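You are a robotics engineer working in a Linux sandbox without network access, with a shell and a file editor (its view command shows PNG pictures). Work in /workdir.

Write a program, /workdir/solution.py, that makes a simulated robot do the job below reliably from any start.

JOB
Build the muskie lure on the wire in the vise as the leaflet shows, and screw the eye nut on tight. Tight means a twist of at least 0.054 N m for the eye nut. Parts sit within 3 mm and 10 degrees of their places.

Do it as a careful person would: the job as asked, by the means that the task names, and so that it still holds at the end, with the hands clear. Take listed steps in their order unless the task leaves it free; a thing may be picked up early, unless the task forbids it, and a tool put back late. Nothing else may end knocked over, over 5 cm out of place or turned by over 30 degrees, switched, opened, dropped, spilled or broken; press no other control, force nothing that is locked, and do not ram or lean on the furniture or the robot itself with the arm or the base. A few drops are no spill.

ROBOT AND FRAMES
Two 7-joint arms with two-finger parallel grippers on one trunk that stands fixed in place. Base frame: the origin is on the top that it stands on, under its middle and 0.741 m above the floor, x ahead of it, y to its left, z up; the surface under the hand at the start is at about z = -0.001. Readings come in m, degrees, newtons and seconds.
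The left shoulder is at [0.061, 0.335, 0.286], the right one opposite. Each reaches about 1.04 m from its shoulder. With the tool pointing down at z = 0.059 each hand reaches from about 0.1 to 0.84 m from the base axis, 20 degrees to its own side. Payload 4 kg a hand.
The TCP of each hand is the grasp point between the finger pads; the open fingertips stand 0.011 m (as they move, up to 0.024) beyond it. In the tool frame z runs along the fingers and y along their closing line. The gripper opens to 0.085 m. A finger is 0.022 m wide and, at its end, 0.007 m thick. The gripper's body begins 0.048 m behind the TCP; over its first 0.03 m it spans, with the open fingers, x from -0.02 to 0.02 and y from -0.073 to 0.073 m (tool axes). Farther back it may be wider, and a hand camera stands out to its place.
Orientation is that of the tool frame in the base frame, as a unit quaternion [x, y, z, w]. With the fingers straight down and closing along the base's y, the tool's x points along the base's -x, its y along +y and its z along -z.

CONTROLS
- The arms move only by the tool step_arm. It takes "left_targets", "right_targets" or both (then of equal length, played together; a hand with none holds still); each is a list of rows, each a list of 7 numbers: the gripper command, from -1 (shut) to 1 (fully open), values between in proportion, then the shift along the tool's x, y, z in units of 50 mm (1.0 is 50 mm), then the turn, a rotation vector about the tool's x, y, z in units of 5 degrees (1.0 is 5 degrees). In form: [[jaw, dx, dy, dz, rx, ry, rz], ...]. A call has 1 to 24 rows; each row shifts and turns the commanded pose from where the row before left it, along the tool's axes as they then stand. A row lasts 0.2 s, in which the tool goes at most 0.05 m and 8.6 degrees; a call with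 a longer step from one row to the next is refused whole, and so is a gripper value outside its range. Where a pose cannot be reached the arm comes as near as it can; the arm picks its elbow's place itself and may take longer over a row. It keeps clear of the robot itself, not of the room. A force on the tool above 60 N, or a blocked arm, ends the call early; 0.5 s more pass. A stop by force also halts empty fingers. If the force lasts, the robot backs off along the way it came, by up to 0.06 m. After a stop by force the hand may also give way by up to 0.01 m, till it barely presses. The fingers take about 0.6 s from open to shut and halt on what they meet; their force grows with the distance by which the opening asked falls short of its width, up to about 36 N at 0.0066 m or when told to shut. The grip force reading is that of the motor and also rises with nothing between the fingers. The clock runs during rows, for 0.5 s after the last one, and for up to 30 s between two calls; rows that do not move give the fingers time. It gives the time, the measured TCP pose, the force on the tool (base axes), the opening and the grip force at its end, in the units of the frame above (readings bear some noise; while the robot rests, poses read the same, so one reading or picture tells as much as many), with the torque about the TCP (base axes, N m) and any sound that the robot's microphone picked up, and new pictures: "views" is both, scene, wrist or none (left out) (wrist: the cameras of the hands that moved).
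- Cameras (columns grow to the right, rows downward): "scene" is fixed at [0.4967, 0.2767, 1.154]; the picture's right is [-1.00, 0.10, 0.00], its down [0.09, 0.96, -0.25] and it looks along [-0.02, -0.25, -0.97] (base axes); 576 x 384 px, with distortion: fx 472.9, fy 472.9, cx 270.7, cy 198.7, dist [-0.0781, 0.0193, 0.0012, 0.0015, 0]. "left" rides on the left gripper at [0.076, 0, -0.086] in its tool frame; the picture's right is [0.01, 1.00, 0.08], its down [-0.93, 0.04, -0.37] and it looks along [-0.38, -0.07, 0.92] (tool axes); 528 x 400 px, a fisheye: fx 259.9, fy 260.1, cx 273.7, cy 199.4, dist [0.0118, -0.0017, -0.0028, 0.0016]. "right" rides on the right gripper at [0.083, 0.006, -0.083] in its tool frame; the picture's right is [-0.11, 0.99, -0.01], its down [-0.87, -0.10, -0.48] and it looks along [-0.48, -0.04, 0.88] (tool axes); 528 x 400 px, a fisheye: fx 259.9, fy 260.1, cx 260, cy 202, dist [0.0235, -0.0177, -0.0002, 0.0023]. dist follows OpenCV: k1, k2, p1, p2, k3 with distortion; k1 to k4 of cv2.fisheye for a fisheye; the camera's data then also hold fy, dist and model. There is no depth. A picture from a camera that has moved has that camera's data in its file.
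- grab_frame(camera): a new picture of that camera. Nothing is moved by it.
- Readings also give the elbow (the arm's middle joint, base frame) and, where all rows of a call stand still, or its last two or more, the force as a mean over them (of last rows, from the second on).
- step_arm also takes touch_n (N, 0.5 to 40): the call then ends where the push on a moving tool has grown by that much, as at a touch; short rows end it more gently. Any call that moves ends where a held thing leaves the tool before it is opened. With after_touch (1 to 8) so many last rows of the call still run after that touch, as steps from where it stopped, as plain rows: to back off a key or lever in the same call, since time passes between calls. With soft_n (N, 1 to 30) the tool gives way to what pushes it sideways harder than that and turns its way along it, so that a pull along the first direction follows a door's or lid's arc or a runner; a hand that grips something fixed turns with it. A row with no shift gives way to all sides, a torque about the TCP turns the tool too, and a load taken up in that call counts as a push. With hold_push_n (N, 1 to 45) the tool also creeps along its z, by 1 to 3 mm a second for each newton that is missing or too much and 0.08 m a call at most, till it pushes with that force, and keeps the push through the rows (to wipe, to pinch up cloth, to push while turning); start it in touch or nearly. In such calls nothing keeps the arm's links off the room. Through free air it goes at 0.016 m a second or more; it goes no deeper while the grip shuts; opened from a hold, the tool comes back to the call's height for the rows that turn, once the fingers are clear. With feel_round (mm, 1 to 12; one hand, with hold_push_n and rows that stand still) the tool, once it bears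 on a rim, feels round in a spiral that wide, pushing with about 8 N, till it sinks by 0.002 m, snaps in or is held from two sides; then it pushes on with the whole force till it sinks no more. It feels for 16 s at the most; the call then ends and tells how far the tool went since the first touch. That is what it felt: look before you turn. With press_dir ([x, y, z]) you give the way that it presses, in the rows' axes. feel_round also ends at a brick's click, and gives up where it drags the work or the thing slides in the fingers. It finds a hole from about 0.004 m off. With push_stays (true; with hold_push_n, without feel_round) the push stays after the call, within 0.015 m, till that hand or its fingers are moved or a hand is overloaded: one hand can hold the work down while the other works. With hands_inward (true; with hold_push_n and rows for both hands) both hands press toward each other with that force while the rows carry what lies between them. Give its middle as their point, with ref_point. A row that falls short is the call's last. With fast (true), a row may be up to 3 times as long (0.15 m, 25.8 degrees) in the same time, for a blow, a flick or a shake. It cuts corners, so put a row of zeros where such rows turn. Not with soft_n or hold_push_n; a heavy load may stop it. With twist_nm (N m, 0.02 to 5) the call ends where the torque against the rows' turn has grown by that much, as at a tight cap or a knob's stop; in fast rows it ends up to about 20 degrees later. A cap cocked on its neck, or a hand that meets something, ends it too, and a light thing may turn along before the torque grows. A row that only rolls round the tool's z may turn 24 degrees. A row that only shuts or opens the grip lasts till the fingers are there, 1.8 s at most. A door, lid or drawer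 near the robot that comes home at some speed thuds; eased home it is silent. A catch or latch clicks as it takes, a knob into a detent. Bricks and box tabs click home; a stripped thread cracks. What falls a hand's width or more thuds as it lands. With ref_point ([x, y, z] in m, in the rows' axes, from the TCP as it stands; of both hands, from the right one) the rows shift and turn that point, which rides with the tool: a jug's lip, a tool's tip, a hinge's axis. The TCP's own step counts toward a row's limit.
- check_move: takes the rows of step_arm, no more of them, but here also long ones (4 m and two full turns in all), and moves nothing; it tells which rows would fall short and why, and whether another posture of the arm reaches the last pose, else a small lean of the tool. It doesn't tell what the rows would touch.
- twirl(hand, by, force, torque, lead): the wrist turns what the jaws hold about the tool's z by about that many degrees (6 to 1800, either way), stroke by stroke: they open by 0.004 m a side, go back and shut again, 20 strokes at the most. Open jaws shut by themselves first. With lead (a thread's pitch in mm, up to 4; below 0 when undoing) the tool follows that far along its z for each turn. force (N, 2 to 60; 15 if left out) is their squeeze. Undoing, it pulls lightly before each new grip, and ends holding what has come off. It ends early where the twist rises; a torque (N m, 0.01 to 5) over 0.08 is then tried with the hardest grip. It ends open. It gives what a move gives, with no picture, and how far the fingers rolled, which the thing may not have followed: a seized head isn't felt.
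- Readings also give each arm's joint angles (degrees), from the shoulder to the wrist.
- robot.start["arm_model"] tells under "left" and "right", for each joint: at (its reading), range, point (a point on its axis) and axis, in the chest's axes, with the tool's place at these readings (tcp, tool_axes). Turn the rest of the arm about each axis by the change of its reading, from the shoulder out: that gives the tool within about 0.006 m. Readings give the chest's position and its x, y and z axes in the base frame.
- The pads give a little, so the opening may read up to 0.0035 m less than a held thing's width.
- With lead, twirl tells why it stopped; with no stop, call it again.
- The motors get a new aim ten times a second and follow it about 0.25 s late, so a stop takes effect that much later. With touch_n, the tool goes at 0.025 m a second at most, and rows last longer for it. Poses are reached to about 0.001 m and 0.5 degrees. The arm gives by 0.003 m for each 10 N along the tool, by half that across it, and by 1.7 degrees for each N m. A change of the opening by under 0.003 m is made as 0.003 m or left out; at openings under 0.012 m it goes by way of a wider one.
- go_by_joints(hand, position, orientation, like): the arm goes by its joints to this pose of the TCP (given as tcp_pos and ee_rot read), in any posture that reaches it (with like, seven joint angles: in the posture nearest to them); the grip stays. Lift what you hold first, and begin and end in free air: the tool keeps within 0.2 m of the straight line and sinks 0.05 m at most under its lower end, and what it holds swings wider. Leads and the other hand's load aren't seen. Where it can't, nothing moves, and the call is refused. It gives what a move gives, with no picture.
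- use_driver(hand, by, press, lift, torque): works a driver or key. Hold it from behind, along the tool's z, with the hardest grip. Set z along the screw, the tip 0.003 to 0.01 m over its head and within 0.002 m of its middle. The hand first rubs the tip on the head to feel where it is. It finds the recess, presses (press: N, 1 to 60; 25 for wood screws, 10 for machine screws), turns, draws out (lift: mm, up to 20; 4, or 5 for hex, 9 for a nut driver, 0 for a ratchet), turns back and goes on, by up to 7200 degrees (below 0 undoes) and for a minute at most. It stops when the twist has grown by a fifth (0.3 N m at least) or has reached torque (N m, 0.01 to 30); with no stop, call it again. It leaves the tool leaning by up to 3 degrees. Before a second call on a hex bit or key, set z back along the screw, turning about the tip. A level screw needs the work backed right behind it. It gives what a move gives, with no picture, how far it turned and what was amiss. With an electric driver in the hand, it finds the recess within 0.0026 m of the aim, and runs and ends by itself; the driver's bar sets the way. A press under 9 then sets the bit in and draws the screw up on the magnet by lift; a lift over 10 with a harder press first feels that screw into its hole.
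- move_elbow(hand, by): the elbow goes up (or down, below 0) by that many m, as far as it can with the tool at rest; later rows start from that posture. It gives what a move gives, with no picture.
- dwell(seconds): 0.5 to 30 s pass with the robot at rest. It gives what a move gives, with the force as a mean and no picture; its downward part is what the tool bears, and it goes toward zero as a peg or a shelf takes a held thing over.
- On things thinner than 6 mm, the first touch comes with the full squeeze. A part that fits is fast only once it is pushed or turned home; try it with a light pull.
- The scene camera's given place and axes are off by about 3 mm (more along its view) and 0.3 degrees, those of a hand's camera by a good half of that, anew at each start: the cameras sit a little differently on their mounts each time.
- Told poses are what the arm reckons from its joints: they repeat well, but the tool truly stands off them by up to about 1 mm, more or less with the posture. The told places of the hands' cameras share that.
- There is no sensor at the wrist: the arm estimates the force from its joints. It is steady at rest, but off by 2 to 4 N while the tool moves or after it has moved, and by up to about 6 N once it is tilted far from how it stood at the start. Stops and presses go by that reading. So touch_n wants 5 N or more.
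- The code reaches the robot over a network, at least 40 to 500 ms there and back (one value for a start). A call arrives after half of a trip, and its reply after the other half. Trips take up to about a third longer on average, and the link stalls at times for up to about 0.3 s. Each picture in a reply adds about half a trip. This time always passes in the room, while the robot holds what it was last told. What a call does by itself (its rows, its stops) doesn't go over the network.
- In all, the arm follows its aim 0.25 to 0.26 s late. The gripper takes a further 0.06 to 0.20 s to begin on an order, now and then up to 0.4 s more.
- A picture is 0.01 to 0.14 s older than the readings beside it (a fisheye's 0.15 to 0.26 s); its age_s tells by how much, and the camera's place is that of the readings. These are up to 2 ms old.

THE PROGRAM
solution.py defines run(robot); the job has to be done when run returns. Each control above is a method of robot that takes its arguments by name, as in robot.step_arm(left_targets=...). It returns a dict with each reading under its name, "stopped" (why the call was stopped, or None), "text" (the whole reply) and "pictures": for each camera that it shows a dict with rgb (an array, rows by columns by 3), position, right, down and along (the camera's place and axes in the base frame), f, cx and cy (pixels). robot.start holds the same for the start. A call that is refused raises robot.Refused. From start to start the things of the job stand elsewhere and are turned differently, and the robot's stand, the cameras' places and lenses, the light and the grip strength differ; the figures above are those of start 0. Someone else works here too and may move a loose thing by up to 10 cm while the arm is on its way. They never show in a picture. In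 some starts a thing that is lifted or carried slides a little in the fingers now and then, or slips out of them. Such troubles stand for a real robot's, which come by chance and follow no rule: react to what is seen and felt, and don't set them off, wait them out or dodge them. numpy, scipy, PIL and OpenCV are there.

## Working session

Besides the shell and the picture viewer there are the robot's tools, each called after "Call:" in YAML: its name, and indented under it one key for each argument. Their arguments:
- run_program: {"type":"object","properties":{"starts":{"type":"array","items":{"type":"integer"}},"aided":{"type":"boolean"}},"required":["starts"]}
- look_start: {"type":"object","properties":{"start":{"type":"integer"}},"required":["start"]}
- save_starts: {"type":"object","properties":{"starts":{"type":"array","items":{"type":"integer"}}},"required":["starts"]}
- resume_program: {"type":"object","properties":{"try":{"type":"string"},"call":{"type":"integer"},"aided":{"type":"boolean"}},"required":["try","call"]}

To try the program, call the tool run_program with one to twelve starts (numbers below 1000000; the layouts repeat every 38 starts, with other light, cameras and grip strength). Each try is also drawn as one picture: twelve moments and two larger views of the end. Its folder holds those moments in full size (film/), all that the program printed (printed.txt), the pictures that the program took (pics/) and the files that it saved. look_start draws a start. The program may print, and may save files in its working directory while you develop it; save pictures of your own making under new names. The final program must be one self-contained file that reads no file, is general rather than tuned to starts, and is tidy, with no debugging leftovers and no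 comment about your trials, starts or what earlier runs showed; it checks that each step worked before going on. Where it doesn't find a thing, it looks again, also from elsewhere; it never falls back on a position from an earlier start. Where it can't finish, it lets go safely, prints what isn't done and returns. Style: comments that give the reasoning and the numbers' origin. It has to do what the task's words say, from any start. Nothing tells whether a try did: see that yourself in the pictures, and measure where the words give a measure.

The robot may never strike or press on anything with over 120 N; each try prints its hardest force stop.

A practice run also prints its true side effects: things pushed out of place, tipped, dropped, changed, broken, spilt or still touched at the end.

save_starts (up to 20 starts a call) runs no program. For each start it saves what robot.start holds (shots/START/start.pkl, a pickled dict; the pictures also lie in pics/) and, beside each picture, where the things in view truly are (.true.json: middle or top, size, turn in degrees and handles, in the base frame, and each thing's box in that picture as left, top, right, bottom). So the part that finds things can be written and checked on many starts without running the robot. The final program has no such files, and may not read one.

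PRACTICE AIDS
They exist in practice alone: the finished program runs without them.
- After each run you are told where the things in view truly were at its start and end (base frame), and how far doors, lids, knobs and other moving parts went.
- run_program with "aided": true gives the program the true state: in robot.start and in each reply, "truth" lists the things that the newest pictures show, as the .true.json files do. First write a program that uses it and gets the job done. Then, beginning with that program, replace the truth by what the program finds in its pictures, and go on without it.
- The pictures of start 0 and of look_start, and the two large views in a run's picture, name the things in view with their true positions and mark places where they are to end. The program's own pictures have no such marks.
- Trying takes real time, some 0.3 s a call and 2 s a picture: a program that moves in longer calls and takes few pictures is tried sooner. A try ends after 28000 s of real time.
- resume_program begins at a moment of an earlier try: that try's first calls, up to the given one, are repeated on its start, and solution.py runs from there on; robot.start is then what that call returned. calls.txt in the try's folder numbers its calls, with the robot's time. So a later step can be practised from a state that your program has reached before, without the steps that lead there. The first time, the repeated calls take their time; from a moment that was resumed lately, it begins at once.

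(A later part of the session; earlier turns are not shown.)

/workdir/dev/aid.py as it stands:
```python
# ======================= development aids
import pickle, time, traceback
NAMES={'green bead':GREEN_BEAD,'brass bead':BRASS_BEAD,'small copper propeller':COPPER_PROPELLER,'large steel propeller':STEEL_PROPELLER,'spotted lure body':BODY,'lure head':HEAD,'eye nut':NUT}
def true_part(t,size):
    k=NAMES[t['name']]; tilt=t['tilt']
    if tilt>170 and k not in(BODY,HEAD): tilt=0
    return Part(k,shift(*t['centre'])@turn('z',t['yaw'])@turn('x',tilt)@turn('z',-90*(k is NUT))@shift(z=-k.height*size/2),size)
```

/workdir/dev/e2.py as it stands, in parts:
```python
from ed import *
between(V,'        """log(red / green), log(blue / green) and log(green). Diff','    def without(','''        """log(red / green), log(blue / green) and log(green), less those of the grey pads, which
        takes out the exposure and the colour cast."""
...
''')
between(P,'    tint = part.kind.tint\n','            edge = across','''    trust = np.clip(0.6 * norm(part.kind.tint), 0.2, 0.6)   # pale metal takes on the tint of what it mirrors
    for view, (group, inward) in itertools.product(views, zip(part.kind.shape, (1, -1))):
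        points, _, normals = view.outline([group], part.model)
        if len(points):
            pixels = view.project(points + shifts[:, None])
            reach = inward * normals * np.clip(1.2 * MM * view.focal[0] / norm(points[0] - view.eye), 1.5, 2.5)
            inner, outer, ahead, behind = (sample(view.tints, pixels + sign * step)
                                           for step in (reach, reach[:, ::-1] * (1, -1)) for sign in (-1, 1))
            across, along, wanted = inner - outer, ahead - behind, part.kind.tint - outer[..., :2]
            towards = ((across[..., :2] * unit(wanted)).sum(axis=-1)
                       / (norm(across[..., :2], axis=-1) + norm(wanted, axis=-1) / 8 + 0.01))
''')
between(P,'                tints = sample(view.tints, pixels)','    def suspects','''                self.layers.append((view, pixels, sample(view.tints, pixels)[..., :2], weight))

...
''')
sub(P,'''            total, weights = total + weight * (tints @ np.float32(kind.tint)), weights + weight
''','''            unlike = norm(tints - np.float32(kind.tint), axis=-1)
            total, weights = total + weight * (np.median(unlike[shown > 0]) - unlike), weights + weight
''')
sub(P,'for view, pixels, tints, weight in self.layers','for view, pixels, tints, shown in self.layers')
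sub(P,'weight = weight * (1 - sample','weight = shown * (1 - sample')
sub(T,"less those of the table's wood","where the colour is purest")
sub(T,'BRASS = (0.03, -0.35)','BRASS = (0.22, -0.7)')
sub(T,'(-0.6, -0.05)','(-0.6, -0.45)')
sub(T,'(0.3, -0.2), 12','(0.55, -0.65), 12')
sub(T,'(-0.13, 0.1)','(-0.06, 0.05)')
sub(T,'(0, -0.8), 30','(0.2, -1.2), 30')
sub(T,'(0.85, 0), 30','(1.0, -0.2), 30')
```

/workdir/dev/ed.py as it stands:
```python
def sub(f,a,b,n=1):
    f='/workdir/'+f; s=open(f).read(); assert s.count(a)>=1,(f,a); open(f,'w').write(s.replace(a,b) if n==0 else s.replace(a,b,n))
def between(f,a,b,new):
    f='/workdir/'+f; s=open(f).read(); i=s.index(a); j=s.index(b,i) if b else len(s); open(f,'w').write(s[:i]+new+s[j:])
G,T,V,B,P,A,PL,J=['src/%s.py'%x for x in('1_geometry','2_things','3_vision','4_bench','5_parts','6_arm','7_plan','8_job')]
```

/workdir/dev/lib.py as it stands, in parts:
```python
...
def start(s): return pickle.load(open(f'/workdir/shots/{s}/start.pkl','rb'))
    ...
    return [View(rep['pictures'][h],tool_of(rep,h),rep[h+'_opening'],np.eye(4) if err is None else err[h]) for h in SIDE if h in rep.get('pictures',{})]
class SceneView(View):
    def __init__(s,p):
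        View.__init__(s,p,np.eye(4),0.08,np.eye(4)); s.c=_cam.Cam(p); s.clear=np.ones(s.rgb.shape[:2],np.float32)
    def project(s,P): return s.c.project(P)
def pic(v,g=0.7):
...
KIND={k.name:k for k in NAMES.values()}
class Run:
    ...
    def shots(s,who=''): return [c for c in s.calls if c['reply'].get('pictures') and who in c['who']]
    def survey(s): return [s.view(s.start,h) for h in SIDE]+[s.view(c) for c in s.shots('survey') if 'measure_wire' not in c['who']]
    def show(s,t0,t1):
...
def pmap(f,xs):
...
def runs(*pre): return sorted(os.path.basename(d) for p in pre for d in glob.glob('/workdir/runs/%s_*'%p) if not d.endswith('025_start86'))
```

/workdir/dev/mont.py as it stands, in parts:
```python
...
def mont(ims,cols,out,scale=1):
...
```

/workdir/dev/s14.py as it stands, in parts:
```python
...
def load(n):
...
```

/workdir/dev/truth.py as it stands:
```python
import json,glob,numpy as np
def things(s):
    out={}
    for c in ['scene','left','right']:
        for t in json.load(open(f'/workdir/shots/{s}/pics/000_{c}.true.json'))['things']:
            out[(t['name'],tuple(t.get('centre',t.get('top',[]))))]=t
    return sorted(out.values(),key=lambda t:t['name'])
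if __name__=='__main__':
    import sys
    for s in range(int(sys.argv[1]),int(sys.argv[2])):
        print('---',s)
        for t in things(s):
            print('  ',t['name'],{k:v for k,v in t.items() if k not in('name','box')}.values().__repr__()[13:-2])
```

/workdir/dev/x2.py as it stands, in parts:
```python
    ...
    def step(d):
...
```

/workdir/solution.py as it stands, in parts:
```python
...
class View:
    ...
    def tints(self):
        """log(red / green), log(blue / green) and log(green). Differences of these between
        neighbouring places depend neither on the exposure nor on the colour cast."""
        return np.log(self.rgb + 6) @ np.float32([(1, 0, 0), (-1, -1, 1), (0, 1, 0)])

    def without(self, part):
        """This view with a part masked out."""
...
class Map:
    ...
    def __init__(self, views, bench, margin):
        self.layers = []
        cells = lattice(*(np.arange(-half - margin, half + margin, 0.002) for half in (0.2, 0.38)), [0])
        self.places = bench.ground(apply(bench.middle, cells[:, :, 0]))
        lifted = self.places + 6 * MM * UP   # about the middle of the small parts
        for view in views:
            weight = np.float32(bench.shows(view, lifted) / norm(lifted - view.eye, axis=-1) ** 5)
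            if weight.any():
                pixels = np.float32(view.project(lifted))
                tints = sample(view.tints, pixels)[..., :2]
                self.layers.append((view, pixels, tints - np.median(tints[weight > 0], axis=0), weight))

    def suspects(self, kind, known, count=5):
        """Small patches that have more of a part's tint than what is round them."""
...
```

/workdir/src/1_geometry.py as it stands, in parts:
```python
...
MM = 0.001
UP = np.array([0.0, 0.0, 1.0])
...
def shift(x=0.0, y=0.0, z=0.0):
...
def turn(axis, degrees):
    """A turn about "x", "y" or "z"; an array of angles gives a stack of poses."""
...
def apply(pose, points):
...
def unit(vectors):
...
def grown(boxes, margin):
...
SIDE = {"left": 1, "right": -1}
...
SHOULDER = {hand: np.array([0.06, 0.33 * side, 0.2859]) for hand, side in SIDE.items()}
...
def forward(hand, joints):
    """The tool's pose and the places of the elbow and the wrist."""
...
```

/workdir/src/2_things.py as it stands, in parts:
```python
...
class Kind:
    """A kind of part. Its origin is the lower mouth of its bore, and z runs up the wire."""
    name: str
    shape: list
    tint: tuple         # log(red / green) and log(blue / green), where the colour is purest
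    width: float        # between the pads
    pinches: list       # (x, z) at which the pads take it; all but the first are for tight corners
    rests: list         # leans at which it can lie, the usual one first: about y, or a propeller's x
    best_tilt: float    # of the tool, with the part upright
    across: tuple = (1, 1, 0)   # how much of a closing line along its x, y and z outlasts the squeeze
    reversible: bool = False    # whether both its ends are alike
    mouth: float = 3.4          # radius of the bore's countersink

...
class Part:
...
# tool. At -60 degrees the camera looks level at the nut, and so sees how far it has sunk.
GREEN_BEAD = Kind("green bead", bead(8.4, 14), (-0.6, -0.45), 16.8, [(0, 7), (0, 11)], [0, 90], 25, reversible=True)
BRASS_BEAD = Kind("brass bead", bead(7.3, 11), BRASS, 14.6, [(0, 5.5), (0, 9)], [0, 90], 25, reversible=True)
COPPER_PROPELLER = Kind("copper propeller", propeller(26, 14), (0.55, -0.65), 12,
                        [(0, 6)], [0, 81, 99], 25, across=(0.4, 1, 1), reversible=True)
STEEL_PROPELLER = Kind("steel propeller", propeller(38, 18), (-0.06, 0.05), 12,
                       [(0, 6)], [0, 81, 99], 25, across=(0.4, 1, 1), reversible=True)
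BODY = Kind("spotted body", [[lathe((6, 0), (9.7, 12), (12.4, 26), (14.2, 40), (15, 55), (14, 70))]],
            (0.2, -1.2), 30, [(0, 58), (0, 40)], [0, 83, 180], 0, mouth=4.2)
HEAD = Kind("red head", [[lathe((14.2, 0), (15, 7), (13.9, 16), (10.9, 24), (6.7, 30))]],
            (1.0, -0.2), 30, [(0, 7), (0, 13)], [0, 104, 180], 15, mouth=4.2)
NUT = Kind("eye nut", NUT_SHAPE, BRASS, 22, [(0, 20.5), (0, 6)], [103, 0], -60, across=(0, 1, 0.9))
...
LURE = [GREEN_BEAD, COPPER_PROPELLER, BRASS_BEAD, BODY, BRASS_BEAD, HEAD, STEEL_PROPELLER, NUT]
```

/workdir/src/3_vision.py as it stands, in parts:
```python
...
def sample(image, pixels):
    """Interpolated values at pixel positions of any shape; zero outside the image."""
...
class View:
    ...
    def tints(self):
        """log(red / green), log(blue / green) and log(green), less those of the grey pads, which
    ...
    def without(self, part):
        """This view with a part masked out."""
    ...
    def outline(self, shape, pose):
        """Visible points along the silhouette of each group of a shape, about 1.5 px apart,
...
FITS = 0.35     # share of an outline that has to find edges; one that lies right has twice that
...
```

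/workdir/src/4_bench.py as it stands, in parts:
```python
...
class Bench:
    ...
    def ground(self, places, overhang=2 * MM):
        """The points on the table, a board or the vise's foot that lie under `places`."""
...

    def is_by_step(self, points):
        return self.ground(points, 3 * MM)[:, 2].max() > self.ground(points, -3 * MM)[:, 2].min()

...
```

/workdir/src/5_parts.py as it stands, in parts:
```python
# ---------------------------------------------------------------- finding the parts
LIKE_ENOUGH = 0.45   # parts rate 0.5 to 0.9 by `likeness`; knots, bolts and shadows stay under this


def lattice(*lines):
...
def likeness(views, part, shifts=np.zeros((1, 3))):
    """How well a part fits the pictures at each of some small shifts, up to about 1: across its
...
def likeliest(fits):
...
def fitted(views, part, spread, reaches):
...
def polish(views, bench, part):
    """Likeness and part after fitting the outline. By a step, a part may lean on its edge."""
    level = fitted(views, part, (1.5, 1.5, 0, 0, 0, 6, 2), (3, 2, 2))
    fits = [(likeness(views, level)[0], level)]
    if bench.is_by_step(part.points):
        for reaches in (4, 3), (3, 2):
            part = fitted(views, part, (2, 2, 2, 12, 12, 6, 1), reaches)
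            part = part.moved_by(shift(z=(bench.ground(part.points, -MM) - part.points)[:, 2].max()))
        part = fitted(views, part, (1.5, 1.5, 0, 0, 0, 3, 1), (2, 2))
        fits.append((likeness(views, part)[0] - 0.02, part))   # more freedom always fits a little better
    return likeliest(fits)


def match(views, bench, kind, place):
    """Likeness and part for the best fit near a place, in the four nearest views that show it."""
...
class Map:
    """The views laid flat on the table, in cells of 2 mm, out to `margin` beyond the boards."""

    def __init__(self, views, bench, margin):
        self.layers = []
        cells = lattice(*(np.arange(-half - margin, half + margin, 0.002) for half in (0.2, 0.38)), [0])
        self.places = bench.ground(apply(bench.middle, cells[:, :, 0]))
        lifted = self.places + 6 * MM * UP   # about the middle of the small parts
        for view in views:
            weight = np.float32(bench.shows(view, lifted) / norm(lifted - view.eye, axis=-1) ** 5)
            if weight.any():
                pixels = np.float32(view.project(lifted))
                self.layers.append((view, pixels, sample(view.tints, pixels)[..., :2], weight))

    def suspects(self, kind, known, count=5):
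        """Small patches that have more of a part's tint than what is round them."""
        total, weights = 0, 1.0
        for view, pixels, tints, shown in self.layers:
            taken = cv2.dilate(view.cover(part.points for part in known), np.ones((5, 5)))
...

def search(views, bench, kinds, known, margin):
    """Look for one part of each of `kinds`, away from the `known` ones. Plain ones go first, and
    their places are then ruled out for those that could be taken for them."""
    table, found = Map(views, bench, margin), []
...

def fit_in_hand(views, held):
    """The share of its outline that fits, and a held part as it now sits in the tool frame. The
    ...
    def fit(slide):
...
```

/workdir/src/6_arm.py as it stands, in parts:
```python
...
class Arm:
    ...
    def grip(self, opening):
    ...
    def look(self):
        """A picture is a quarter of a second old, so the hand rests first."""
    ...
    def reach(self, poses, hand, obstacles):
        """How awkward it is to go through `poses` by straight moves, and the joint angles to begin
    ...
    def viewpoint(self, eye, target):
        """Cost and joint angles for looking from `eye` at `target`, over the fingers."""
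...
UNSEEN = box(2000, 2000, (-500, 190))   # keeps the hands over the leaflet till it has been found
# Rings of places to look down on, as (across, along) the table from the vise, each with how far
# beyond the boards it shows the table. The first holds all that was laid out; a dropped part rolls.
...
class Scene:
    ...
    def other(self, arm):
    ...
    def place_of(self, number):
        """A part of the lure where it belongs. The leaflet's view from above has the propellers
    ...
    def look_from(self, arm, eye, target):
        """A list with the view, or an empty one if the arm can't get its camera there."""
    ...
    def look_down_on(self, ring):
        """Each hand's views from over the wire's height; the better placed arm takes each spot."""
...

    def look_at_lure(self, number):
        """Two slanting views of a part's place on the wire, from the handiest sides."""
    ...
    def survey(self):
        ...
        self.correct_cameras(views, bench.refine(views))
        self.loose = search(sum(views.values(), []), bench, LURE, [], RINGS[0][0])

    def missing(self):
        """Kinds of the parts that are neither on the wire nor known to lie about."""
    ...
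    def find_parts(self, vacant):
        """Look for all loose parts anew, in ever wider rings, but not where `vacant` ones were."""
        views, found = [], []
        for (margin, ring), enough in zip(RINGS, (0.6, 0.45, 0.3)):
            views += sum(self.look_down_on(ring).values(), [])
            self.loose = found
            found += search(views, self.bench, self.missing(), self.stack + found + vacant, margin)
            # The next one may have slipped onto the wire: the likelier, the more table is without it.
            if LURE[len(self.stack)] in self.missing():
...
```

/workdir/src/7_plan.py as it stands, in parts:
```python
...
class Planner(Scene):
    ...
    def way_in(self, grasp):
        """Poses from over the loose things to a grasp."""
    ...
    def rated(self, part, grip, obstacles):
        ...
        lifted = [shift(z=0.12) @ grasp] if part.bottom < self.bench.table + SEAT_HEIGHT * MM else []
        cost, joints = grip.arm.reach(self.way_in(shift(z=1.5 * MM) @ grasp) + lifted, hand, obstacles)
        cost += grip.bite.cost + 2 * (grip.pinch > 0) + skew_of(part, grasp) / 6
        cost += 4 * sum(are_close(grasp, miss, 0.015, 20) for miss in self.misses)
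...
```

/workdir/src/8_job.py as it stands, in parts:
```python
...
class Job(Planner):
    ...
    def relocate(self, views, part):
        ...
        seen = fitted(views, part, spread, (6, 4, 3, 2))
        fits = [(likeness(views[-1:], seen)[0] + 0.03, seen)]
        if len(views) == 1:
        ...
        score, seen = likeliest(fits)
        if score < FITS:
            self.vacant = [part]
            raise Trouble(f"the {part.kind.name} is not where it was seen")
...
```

View /tmp/a.png

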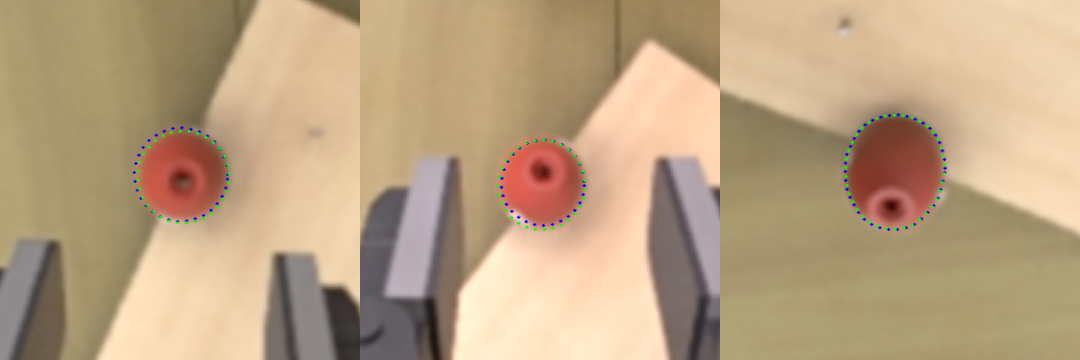

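```bash
cd /workdir/dev; cat /tmp/t3_old.txt; ps aux | grep t3.py | head -4; grep -n "proud\|4 \* off\|BRASS = \|wanted" ../src/*.py
```

```text
green bead rank [0. 0. 0. 0.] true [0.73 0.74 0.74 0.74] 0.84 false [0.4  0.41 0.44 0.44] err [3.2 3.2 4.7]
brass bead rank [2. 3. 3. 4.] true [0.5  0.5  0.51 0.54] 0.81 false [0.42 0.42 0.44 0.44] err [3.2 4.1 4.4]
copper propeller rank [0. 0. 1. 1.] true [0.6  0.68 0.71 0.73] 0.82 false [0.41 0.42 0.42 0.43] err [3.3 3.7 4.4]
steel propeller rank [1. 1. 1. 2.] true [0.58 0.6  0.63 0.63] 0.77 false [0.48 0.49 0.5  0.5 ] err [3.  3.6 3.9]
spotted body rank [1. 2. 3. 4.] true [0.65 0.66 0.71 0.72] 0.85 false [0.29 0.29 0.3  0.45] err [2.7 3.2 3.6]
red head rank [0. 0. 0. 0.] true [0.6  0.69 0.7  0.75] 0.84 false [0.25 0.26 0.27 0.28] err [2.8 2.9 3.1]
eye nut rank [2. 2. 2. 2.] true [0.34 0.39 0.5  0.56] 0.69 false [0.4  0.41 0.42 0.42] err [3.3 3.4 3.8]
[('5', 'red head', 7, 17), ('19', 'eye nut', 103, 88), ('23', 'eye nut', 88, 78), ('32', 'copper propeller', 17, 34), ('031_start133', 'eye nut', 103, 88), ('031_start137', 'eye nut', 103, 78)]
agent     9282  0.0  0.0   4320  2640 ?        S    16:58   0:00 grep t3.py
../src/2_things.py:130:BRASS = (0.22, -0.7)
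../src/5_parts.py:30:            across, along, wanted = inner - outer, ahead - behind, part.kind.tint - outer[..., :2]
../src/5_parts.py:31:            towards = ((across[..., :2] * unit(wanted)).sum(axis=-1)
../src/5_parts.py:32:                       / (norm(across[..., :2], axis=-1) + norm(wanted, axis=-1) / 8 + 0.01))
../src/6_arm.py:148:        wanted = apply(frame(axes=self.camera[:3, :3]) @ turn("x", 8), UP)
../src/6_arm.py:152:            off = np.degrees(np.arccos(min(unit(target - eye) @ apply(tool, wanted), 1)))
../src/7_plan.py:161:                cost = grip.cost + (4 * off ** 2 if part.kind is NUT else off)
../src/8_job.py:160:            proud = ((arm.pose @ arm.held.pose)[:3, 3] - tip + NUT_MOUTH * MM * UP) @ unit(UP - sight[2] * sight)
../src/8_job.py:161:            if landed and arm.held.kind is NUT and -NUT_MOUTH < proud / MM < 0.55 * NUT_MOUTH:
```

```bash
cd /workdir/dev && cat > e4.py <<'EOF'
from ed import *
between(J,"        fits = [(likeness(views[-1:], seen)[0] + 0.03, seen)]","        if score < FITS:\n            self.vacant",'''        score = likeness(views[-1:], seen)[0]
        # One view from above hardly tells how a round part stands, so that is doubted only if it fits badly.
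        if len(views) == 1 and (part.kind.is_flat or score < 0.6):
            score, seen = likeliest([(score + 0.03, seen), match(views, self.bench, part.kind, part.middle)])
''')
sub(P,"    fits = [(likeness(views, level)[0], level)]\n","    fits = [(likeness(views, level)[0] - 0.15 * (bench.depth_of(level.points, 5 * MM) > 5 * MM), level)]\n")
sub(P,"shift(z=(bench.ground(part.points, -MM) - part.points)[:, 2].max())","shift(z=bench.depth_of(part.points, MM))")
sub(B,"    def is_by_step(self, points):",'''    def depth_of(self, points, margin):
        """How far the deepest point lies under the ground, with a `margin` taken off each step."""
        return (self.ground(points, -margin) - points)[:, 2].max()

    def is_by_step(self, points):''')
sub(PL,"        cost, joints = grip.arm.reach(self.way_in(shift(z=1.5 * MM) @ grasp) + lifted, hand, obstacles)\n",
"""        over_surface = shift(z=1.5 * MM + max(self.bench.depth_of(part.points, 5 * MM), 0))
        cost, joints = grip.arm.reach(self.way_in(over_surface @ grasp) + lifted, hand, obstacles)
""")
EOF
python e4.py; nohup python t3.py new > /tmp/t3_new.txt 2>&1 &
sleep 575; cat /tmp/t3_new.txt
```

```text
(no output)
```

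```bash
for i in $(seq 57); do pgrep -f t3.py >/dev/null || break; [ -s /tmp/t3_new.txt ] && break; sleep 10; done; cat /tmp/t3_new.txt
```

```text
green bead rank [0. 0. 0. 0.] true [0.79 0.79 0.82 0.82] 0.9 false [0.65 0.65 0.66 0.68] err [3.2 3.2 4.7]
brass bead rank [3. 4. 7. 9.] true [0.51 0.53 0.54 0.58] 0.81 false [0.43 0.43 0.43 0.43] err [3.2 4.1 4.4]
copper propeller rank [0. 0. 0. 1.] true [0.62 0.68 0.71 0.74] 0.83 false [0.42 0.42 0.42 0.42] err [3.3 3.7 4.4]
steel propeller rank [1. 1. 1. 3.] true [0.57 0.6  0.63 0.64] 0.77 false [0.49 0.53 0.53 0.58] err [3.  3.6 3.9]
spotted body rank [2. 2. 3. 3.] true [0.68 0.73 0.75 0.75] 0.88 false [0.3  0.31 0.32 0.32] err [2.7 3.2 3.5]
red head rank [0. 0. 0. 0.] true [0.63 0.75 0.76 0.76] 0.87 false [0.29 0.3  0.33 0.34] err [2.8 2.9 3.2]
eye nut rank [2. 2. 2. 4.] true [0.4  0.46 0.46 0.54] 0.69 false [0.43 0.44 0.44 0.46] err [3.4 3.7 5.1]
[('5', 'red head', 8, 17), ('19', 'eye nut', 103, 88), ('23', 'eye nut', 86, 78), ('32', 'copper propeller', 17, 34), ('025_start81', 'red head', 9, 17), ('031_start133', 'eye nut', 103, 88), ('031_start137', 'eye nut', 98, 78)]
```

```bash
cd /workdir/dev && cat > t7.py <<'EOF'
import pickle,sys
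for tag in sys.argv[1:]:
    O=pickle.load(open('/tmp/t3_%s.pkl'%tag,'rb')); print(tag)
    for k in ('brass bead','steel propeller','eye nut'):
        print(' ',k,[(o[0][-8:],int(o[2]),round(float(o[3]),2),round(float(o[4]),2)) for o in sorted((o for o in O if o[1]==k),key=lambda o:o[3]-o[4])[:6]],'rank',[(o[0][-8:],int(o[2])) for o in O if o[1]==k and o[2]>2])
EOF
python t7.py old new
```

```text
old
  brass bead [('start100', 3, 0.5, 0.42), ('start100', 2, 0.61, 0.42), ('26', 1, 0.67, 0.36), ('start130', 2, 0.54, 0.22), ('start136', 0, 0.64, 0.32), ('0', 1, 0.73, 0.41)] rank [('start100', 3), ('start128', 3), ('start128', 4)]
  steel propeller [('11', 1, 0.6, 0.47), ('6', 0, 0.77, 0.5), ('21', 1, 0.76, 0.5), ('start137', 2, 0.63, 0.36), ('13', 0, 0.58, 0.3), ('12', 0, 0.69, 0.4)] rank []
  eye nut [('26', 0, 0.5, 0.42), ('6, 1639)', 2, 0.34, 0.17), ('start133', 0, 0.56, 0.35), ('19', 0, 0.57, 0.35), ('3, 1152)', 1, 0.39, 0.16), ('4', 0, 0.65, 0.41)] rank []
new
  brass bead [('start100', 9, 0.51, 0.39), ('start100', 7, 0.6, 0.39), ('start130', 3, 0.54, 0.33), ('26', 2, 0.67, 0.36), ('start136', 0, 0.65, 0.33), ('0', 1, 0.74, 0.42)] rank [('32', 3), ('start100', 9), ('start100', 7), ('start128', 4), ('start128', 3), ('start130', 3)]
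  steel propeller [('11', 1, 0.6, 0.45), ('25', 0, 0.66, 0.49), ('21', 1, 0.78, 0.58), ('13', 0, 0.57, 0.34), ('12', 0, 0.72, 0.47), ('_start79', 0, 0.78, 0.53)] rank [('33', 3)]
  eye nut [('26', 0, 0.46, 0.44), ('start133', 0, 0.57, 0.36), ('start137', 0, 0.54, 0.32), ('_start88', 0, 0.68, 0.46), ('19', 0, 0.56, 0.33), ('start132', 0, 0.6, 0.36)] rank [('start100', 4)]
```

```bash
cd /workdir/dev && cat > e5.py <<'EOF'
from ed import *
between(V,'        """log(red / green), log(blue / green) and log(green), less','    def without(','''        """log(red / green), log(blue / green) and log(green). Differences of these between
        neighbouring places depend neither on the exposure nor on the colour cast."""
        return np.log(self.rgb + 6) @ np.float32([(1, 0, 0), (-1, -1, 1), (0, 1, 0)])

''')
between(P,'    trust = np.clip(0.6','            edge = across','''    tint = part.kind.tint
    trust = min(1.2 * norm(tint), 0.6)   # pale metal takes on the tint of what it mirrors
    for view, (group, inward) in itertools.product(views, zip(part.kind.shape, (1, -1))):
        points, _, normals = view.outline([group], part.model)
        if len(points):
            pixels = view.project(points + shifts[:, None])
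            reach = inward * normals * np.clip(1.2 * MM * view.focal[0] / norm(points[0] - view.eye), 1.5, 2.5)
            across, along = (sample(view.tints, pixels - step) - sample(view.tints, pixels + step)
                             for step in (reach, reach[:, ::-1] * (1, -1)))
            towards = across[..., :2] @ unit(tint) / (norm(across[..., :2], axis=-1) + norm(tint) / 5)
''')
between(P,'                self.layers.append((view, pixels, sample','    def suspects','''                tints = sample(view.tints, pixels)[..., :2]
                self.layers.append((view, pixels, tints - np.median(tints[weight > 0], axis=0), weight))

''')
between(P,'            unlike = norm(','        disc = ','''            total, weights = total + weight * (tints @ np.float32(kind.tint)), weights + weight
''')
sub(P,'for view, pixels, tints, shown in self.layers','for view, pixels, tints, weight in self.layers')
sub(P,'weight = shown * (1 - sample','weight = weight * (1 - sample')
sub(T,"where the colour is purest","less those of the table's wood")
sub(T,'BRASS = (0.22, -0.7)','BRASS = (0.06, -0.35)')
sub(T,'(-0.6, -0.45)','(-0.6, -0.05)')
sub(T,'(0.55, -0.65), 12','(0.3, -0.2), 12')
sub(T,'(-0.06, 0.05)','(-0.13, 0.1)')
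sub(T,'(0.2, -1.2), 30','(0, -0.8), 30')
sub(T,'(1.0, -0.2), 30','(0.85, 0), 30')
EOF
python e5.py; cat > t8.py <<'EOF'
exec(open("/workdir/dev/lib.py").read())
def one(name):
    R=Run(name); out=[]
    for c in R.shots('approach'):
        n=R.calls[c['n']]; v=R.view(c); k=KIND[c['wanted'][0]]; T=[true_part(t,R.bench.size) for t in v.truth if NAMES.get(t['name']) is k]
        p=Part(k,n['wanted'][1],R.bench.size)
        if n['wanted'][0]!=k.name: continue
        ok=any(norm(t.middle-p.middle)<.008 for t in T)
        if not ok: p=fitted([v],p,(2,2,1.5,0,0,6,1),(6,4,3,2))
        out.append((k.name,ok,round(float(max(likeness([v],p)[0],0 if ok else match([v],R.bench,k,p.middle)[0])),2),name[-3:]))
    return out
O=sum(pmap(one,runs(*sys.argv[1:])),[])
for k in KIND: print(k,sorted(o[2:] for o in O if o[0]==k and o[1])[:5],'gone',sorted(o[2] for o in O if o[0]==k and not o[1]))
EOF
python t8.py 025 031
```

```text
green bead [(0.62, '135'), (0.62, '139'), (0.63, 't81'), (0.64, 't78'), (0.67, '135')] gone [0.06, 0.08, 0.1]
brass bead [(0.5, '130'), (0.55, '128'), (0.58, '128'), (0.61, '128'), (0.62, '100')] gone []
copper propeller [(0.36, 't80'), (0.38, 't89'), (0.4, 't80'), (0.44, 't80'), (0.45, 't80')] gone [0.16, 0.25, 0.25, 0.72]
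steel propeller [(0.52, '131'), (0.53, '131'), (0.61, '131'), (0.61, 't78'), (0.61, 't81')] gone [0.33]
spotted body [(0.6, 't76'), (0.62, 't77'), (0.66, '100'), (0.66, '128'), (0.68, '128')] gone []
red head [(0.62, 't76'), (0.65, '134'), (0.65, 't88'), (0.66, '131'), (0.66, '134')] gone [0.83, 0.83]
eye nut [(0.48, '136'), (0.6, '128'), (0.61, '128'), (0.61, '128'), (0.61, '133')] gone []
```

```bash
cd /workdir/dev && cat > e6.py <<'EOF'
from ed import *
sub(P,"LIKE_ENOUGH = 0.45   # parts rate 0.5 to 0.9 by `likeness`; knots, bolts and shadows stay under this\n",
"""# By `likeness`, parts rate 0.5 to 0.9 from near by, and knots, bolts and shadows stay under 0.45.
# From farther off the two overlap between these bounds.
LIKE_ENOUGH, DOUBTFUL = 0.45, (0.28, 0.55)
""")
between(P,'    """The views laid flat on the table','        self.places','''    """The views laid flat on the table, in cells of 2 mm: from its front edge, a quarter of a metre
    before the vise, to `back` behind the vise and `aside` beside it."""

    def __init__(self, views, bench, back, aside):
        self.views, self.bench, self.layers = views, bench, []
        cells = lattice(np.arange(-0.25, back, 0.002), np.arange(-aside, aside, 0.002), [0])
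''')
sub(P,"def suspects(self, kind, known, count=5)","def suspects(self, kind, known, count=7)")
between(P,"\n\ndef search(","def fit_in_hand",'''
    def candidates(self, kind, known):
        """Likeness and part for each fit away from the `known` parts, the likeliest first."""
        fits = [match(self.views, self.bench, kind, place) for place in self.suspects(kind, known)]
        hulls = [inv(grown(other.hull, 2 * MM)) for other in known]
        return sorted((fit for fit in fits if all(abs(apply(hull, fit[1].middle)).max() > 1 for hull in hulls)),
                      key=lambda fit: -fit[0])


''')
between(A,"# Rings of places to look down on","class Scene",'''# Rings of places to look down on, as (across, along) the table from the vise, each with how far it
# shows the table. The first holds all that was laid out; a dropped part rolls. Tins stand farther back.
RINGS = [((0.3, 0.48), [(0.1, -0.3), (0.1, -0.1), (0.1, 0.1), (0.1, 0.3),
                        (-0.1, 0.3), (-0.1, 0.1), (-0.1, -0.1), (-0.1, -0.3)]),
         ((0.44, 0.68), [(0, -0.5), (0.3, -0.35), (0.25, 0), (0.3, 0.35), (0, 0.5), (-0.22, 0.2), (-0.22, -0.2)]),
         ((0.44, 0.78), [(0, -0.7), (0.35, -0.6), (0, -0.2), (0, 0.2), (0.35, 0.6), (0, 0.7)])]
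# Plain parts are sought first; their places are then ruled out for those that could be taken for them.
PLAINEST = [BODY, HEAD, GREEN_BEAD, COPPER_PROPELLER, NUT, BRASS_BEAD, STEEL_PROPELLER]


''')
between(A,"    def look_at_lure(","    def survey(",'''    def look_round(self, target, aside, height):
        """Two slanting views of a place, from the handiest sides."""
        over = target * (1, 1, 0) + (self.bench.table + height) * UP
        eyes = [over + apply(turn("z", heading), (aside, 0, 0)) for heading in range(0, 360, 45)]
        options = sorted(itertools.product(self.arms.values(), eyes),
                         key=lambda option: option[0].viewpoint(option[1], target)[0] + 2 * option[0].parked)
        return list(itertools.islice((view for arm, eye in options for view in self.look_from(arm, eye, target)), 2))

    def look_at_lure(self, number):
        return self.look_round(self.place_of(number).middle, 0.19, 0.3)

    def search(self, views, extent, vacant=()):
        """Add the missing parts that show to the loose ones. A doubtful one gets a closer look."""
        table = Map(views, self.bench, *extent)
        for kind in sorted(self.missing(), key=PLAINEST.index):
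            for score, part in table.candidates(kind, [*self.stack, *self.loose, *vacant])[:2]:
                if DOUBTFUL[0] < score < DOUBTFUL[1]:
                    score, part = match(self.look_round(part.middle, 0.08, 0.24) + views, self.bench, kind, part.middle)
                if score > LIKE_ENOUGH:
                    self.loose.append(part)
                    break

''')
sub(A,"        self.loose = search(sum(views.values(), []), bench, LURE, [], RINGS[0][0])\n","        self.search(sum(views.values(), []), RINGS[0][0])\n")
between(A,"        views, found = [], []\n","            # The next one may",'''        views, found = [], []
        for (extent, ring), enough in zip(RINGS, (0.6, 0.45, 0.3)):
            views += sum(self.look_down_on(ring).values(), [])
            self.loose = found
            self.search(views, extent, vacant)
''')
EOF
python e6.py; python s1.py 031_start133 125 345 nut | cut -c1-170 | awk 'NR<32'
```

```text
53 156.2 approach step [0.3132 0.765  0.6308] y-30 t33 0.0356 0.0 [-1.1, -2.6, -2.6]  
54 158.8 go go_b [0.3839 0.0944 0.3655] y-0 t8 0.0852 0.1 [-0.3, 0.2, 0.3]  
55 161.2 go go_b [ 0.5822 -0.1889  0.4541] y-51 t17 0.0852 0.0 [1.1, -1.1, -0.2]  
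56 163.7 go go_b [ 0.5509 -0.5328  0.5439] y-101 t25 0.0852 0.2 [0.5, -0.9, -0.3]  
57 166.2 go go_b [ 0.3126 -0.7658  0.6308] y-150 t33 0.0852 0.0 [0.0, 0.0, 0.7]  
58 175.1 go go_b [0.4233 0.5215 1.058 ] y-62 t100 0.0356 0.2 [2.4, -0.2, -2.4]  
59 178.1 go go_b [0.5225 0.2298 1.1634] y-125 t131 0.0356 0.1 [0.9, -1.1, -2.0]  
60 181.8 go go_b [0.5895 0.0953 1.0987] y168 t131 0.0356 0.0 [-0.4, -1.7, -2.1]  
61 184.7 go go_b [ 0.5364 -0.185   0.736 ] y50 t77 0.0356 0.2 [0.3, -1.9, -0.5]  
62 187.7 go go_b [ 0.0897 -0.2009  0.4131] y-21 t17 0.0356 0.0 [0.0, -1.3, -0.8]  
63 189.7 go go_b [ 0.0759 -0.1058  0.1375] y-44 t44 0.0356 0.0 [0.0, -2.5, -1.0]  
64 190.6 approach step [ 0.0755 -0.1067  0.1365] y-45 t44 0.0356 0.1 [-1.3, -1.6, -1.5]  
65 191.6 approach step [ 0.0755 -0.1068  0.1366] y-45 t44 0.0356 0.0 [-1.4, -1.6, -1.4]  [(-178.0, 88, [0.107, -0.074, 0.0])]
66 192.9 approach step [ 0.0767 -0.1069  0.1376] y-45 t44 0.0356 0.0 [-1.2, -1.4, -1.8]  
67 202.5 approach step [ 0.0767 -0.1068  0.1375] y-45 t44 0.0356 0.1 [-1.3, -1.3, -1.8]  
68 226.8 go go_b [ 0.1812 -0.1892  0.3506] y-55 t34 0.0356 0.1 [2.3, -1.2, -0.9]  
69 230.1 go go_b [ 0.4208 -0.2392  0.5736] y-119 t76 0.0356 0.1 [-0.5, -1.9, -0.6]  
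70 234.1 go go_b [ 0.4401 -0.1415  0.6054] y-152 t79 0.0356 0.1 [1.2, -1.5, -1.0]  
71 237.3 go go_b [0.3599 0.1306 0.4071] y135 t35 0.0356 0.0 [2.9, -2.5, 0.0]  
72 239.2 go go_b [0.2413 0.3001 0.2623] y130 t15 0.0356 0.0 [0.8, -2.1, 0.8]  
73 240.3 look_from step [0.2417 0.2998 0.2624] y130 t15 0.0356 0.1 [0.8, -2.0, 0.7]  [(-178.0, 88, [0.107, -0.074, 0.0])]
74 243.8 go go_b [0.3777 0.4327 0.3685] y-165 t6 0.0356 0.1 [0.1, -2.1, -1.4]  
75 247.1 go go_b [0.4022 0.613  0.498 ] y-97 t18 0.0356 0.2 [0.5, -0.6, -1.9]  
76 250.4 go go_b [0.3126 0.7657 0.631 ] y-30 t33 0.0356 0.0 [0.3, -2.5, 0.8]  
77 253.5 go go_b [ 0.3773 -0.665   0.4967] y-96 t19 0.0852 0.0 [-0.1, -0.1, 1.3]  
78 256.5 go go_b [ 0.3754 -0.5259  0.3684] y-42 t10 0.0852 0.1 [0.1, -2.2, -0.5]  
79 259.5 go go_b [ 0.2939 -0.3826  0.2613] y10 t15 0.0852 0.0 [1.3, -0.6, -1.4]  
80 260.5 look_from step [ 0.2941 -0.3826  0.2612] y10 t15 0.0852 0.0 [1.2, -1.2, -0.7]  [(-178.0, 88, [0.107, -0.074, 0.0])]
81 262.7 go go_b [ 0.3098 -0.2825  0.2603] y20 t15 0.0852 0.1 [-0.4, 0.1, -0.7]  
82 265.3 go go_b [ 0.2826 -0.1795  0.261 ] y30 t15 0.0852 0.1 [-0.1, 0.5, -0.8]  
83 266.4 look_from step [ 0.2827 -0.1798  0.2611] y30 t15 0.0852 0.1 [-0.2, 0.5, -0.8]  [(-178.0, 88, [0.107, -0.074, 0.0])]
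```

View /workdir/runs/031_start133/film.png

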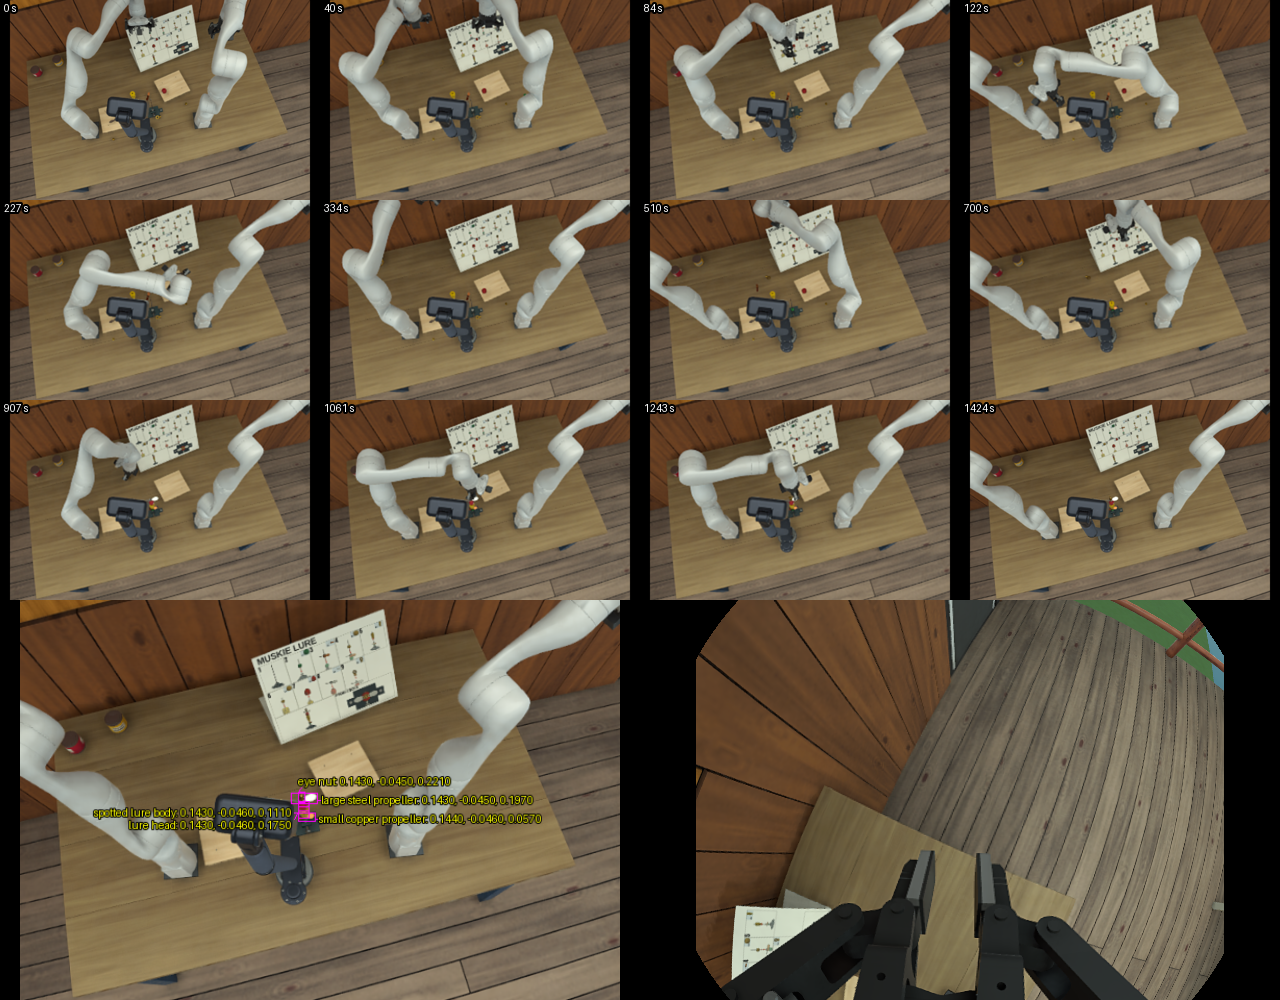

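```bash
cd /workdir/dev && cat > t9.py <<'EOF'
exec(open("/workdir/dev/lib.py").read())
ims=[]
for s in (19,6,3,24):
    st=start(s); v=SceneView(st['pictures']['scene']); im=cv2.resize(pic(v),None,fx=2,fy=2,interpolation=cv2.INTER_CUBIC); P=[]
    for h in SIDE:
        T,e,w=forward(h,np.array(st[h+'_joint angles'])); t=np.linspace(.3,2,35)
        pts=np.transpose([np.interp(t,(0,1,2),c) for c in np.transpose([SHOULDER[h],e,w])]); r=MM*np.interp(t,(.3,.7,1,1.3,1.7,2),(46,46,64,46,42,52))
        m=np.zeros(im.shape[:2],np.uint8); S=unit(np.random.randn(400,3))
        for p,q in zip(pts,r): cv2.fillConvexPoly(m,cv2.convexHull((v.project(p+q*S)*2).round().astype(np.int32)),1)
        cv2.drawContours(im,cv2.findContours(m,0,1)[0],-1,(0,0,255),1)
    ims.append(cv2.resize(im,None,fx=.8,fy=.8,interpolation=cv2.INTER_AREA))
mont(ims,2,'/tmp/a.png')
EOF
python t9.py
```

```text
(no output)
```

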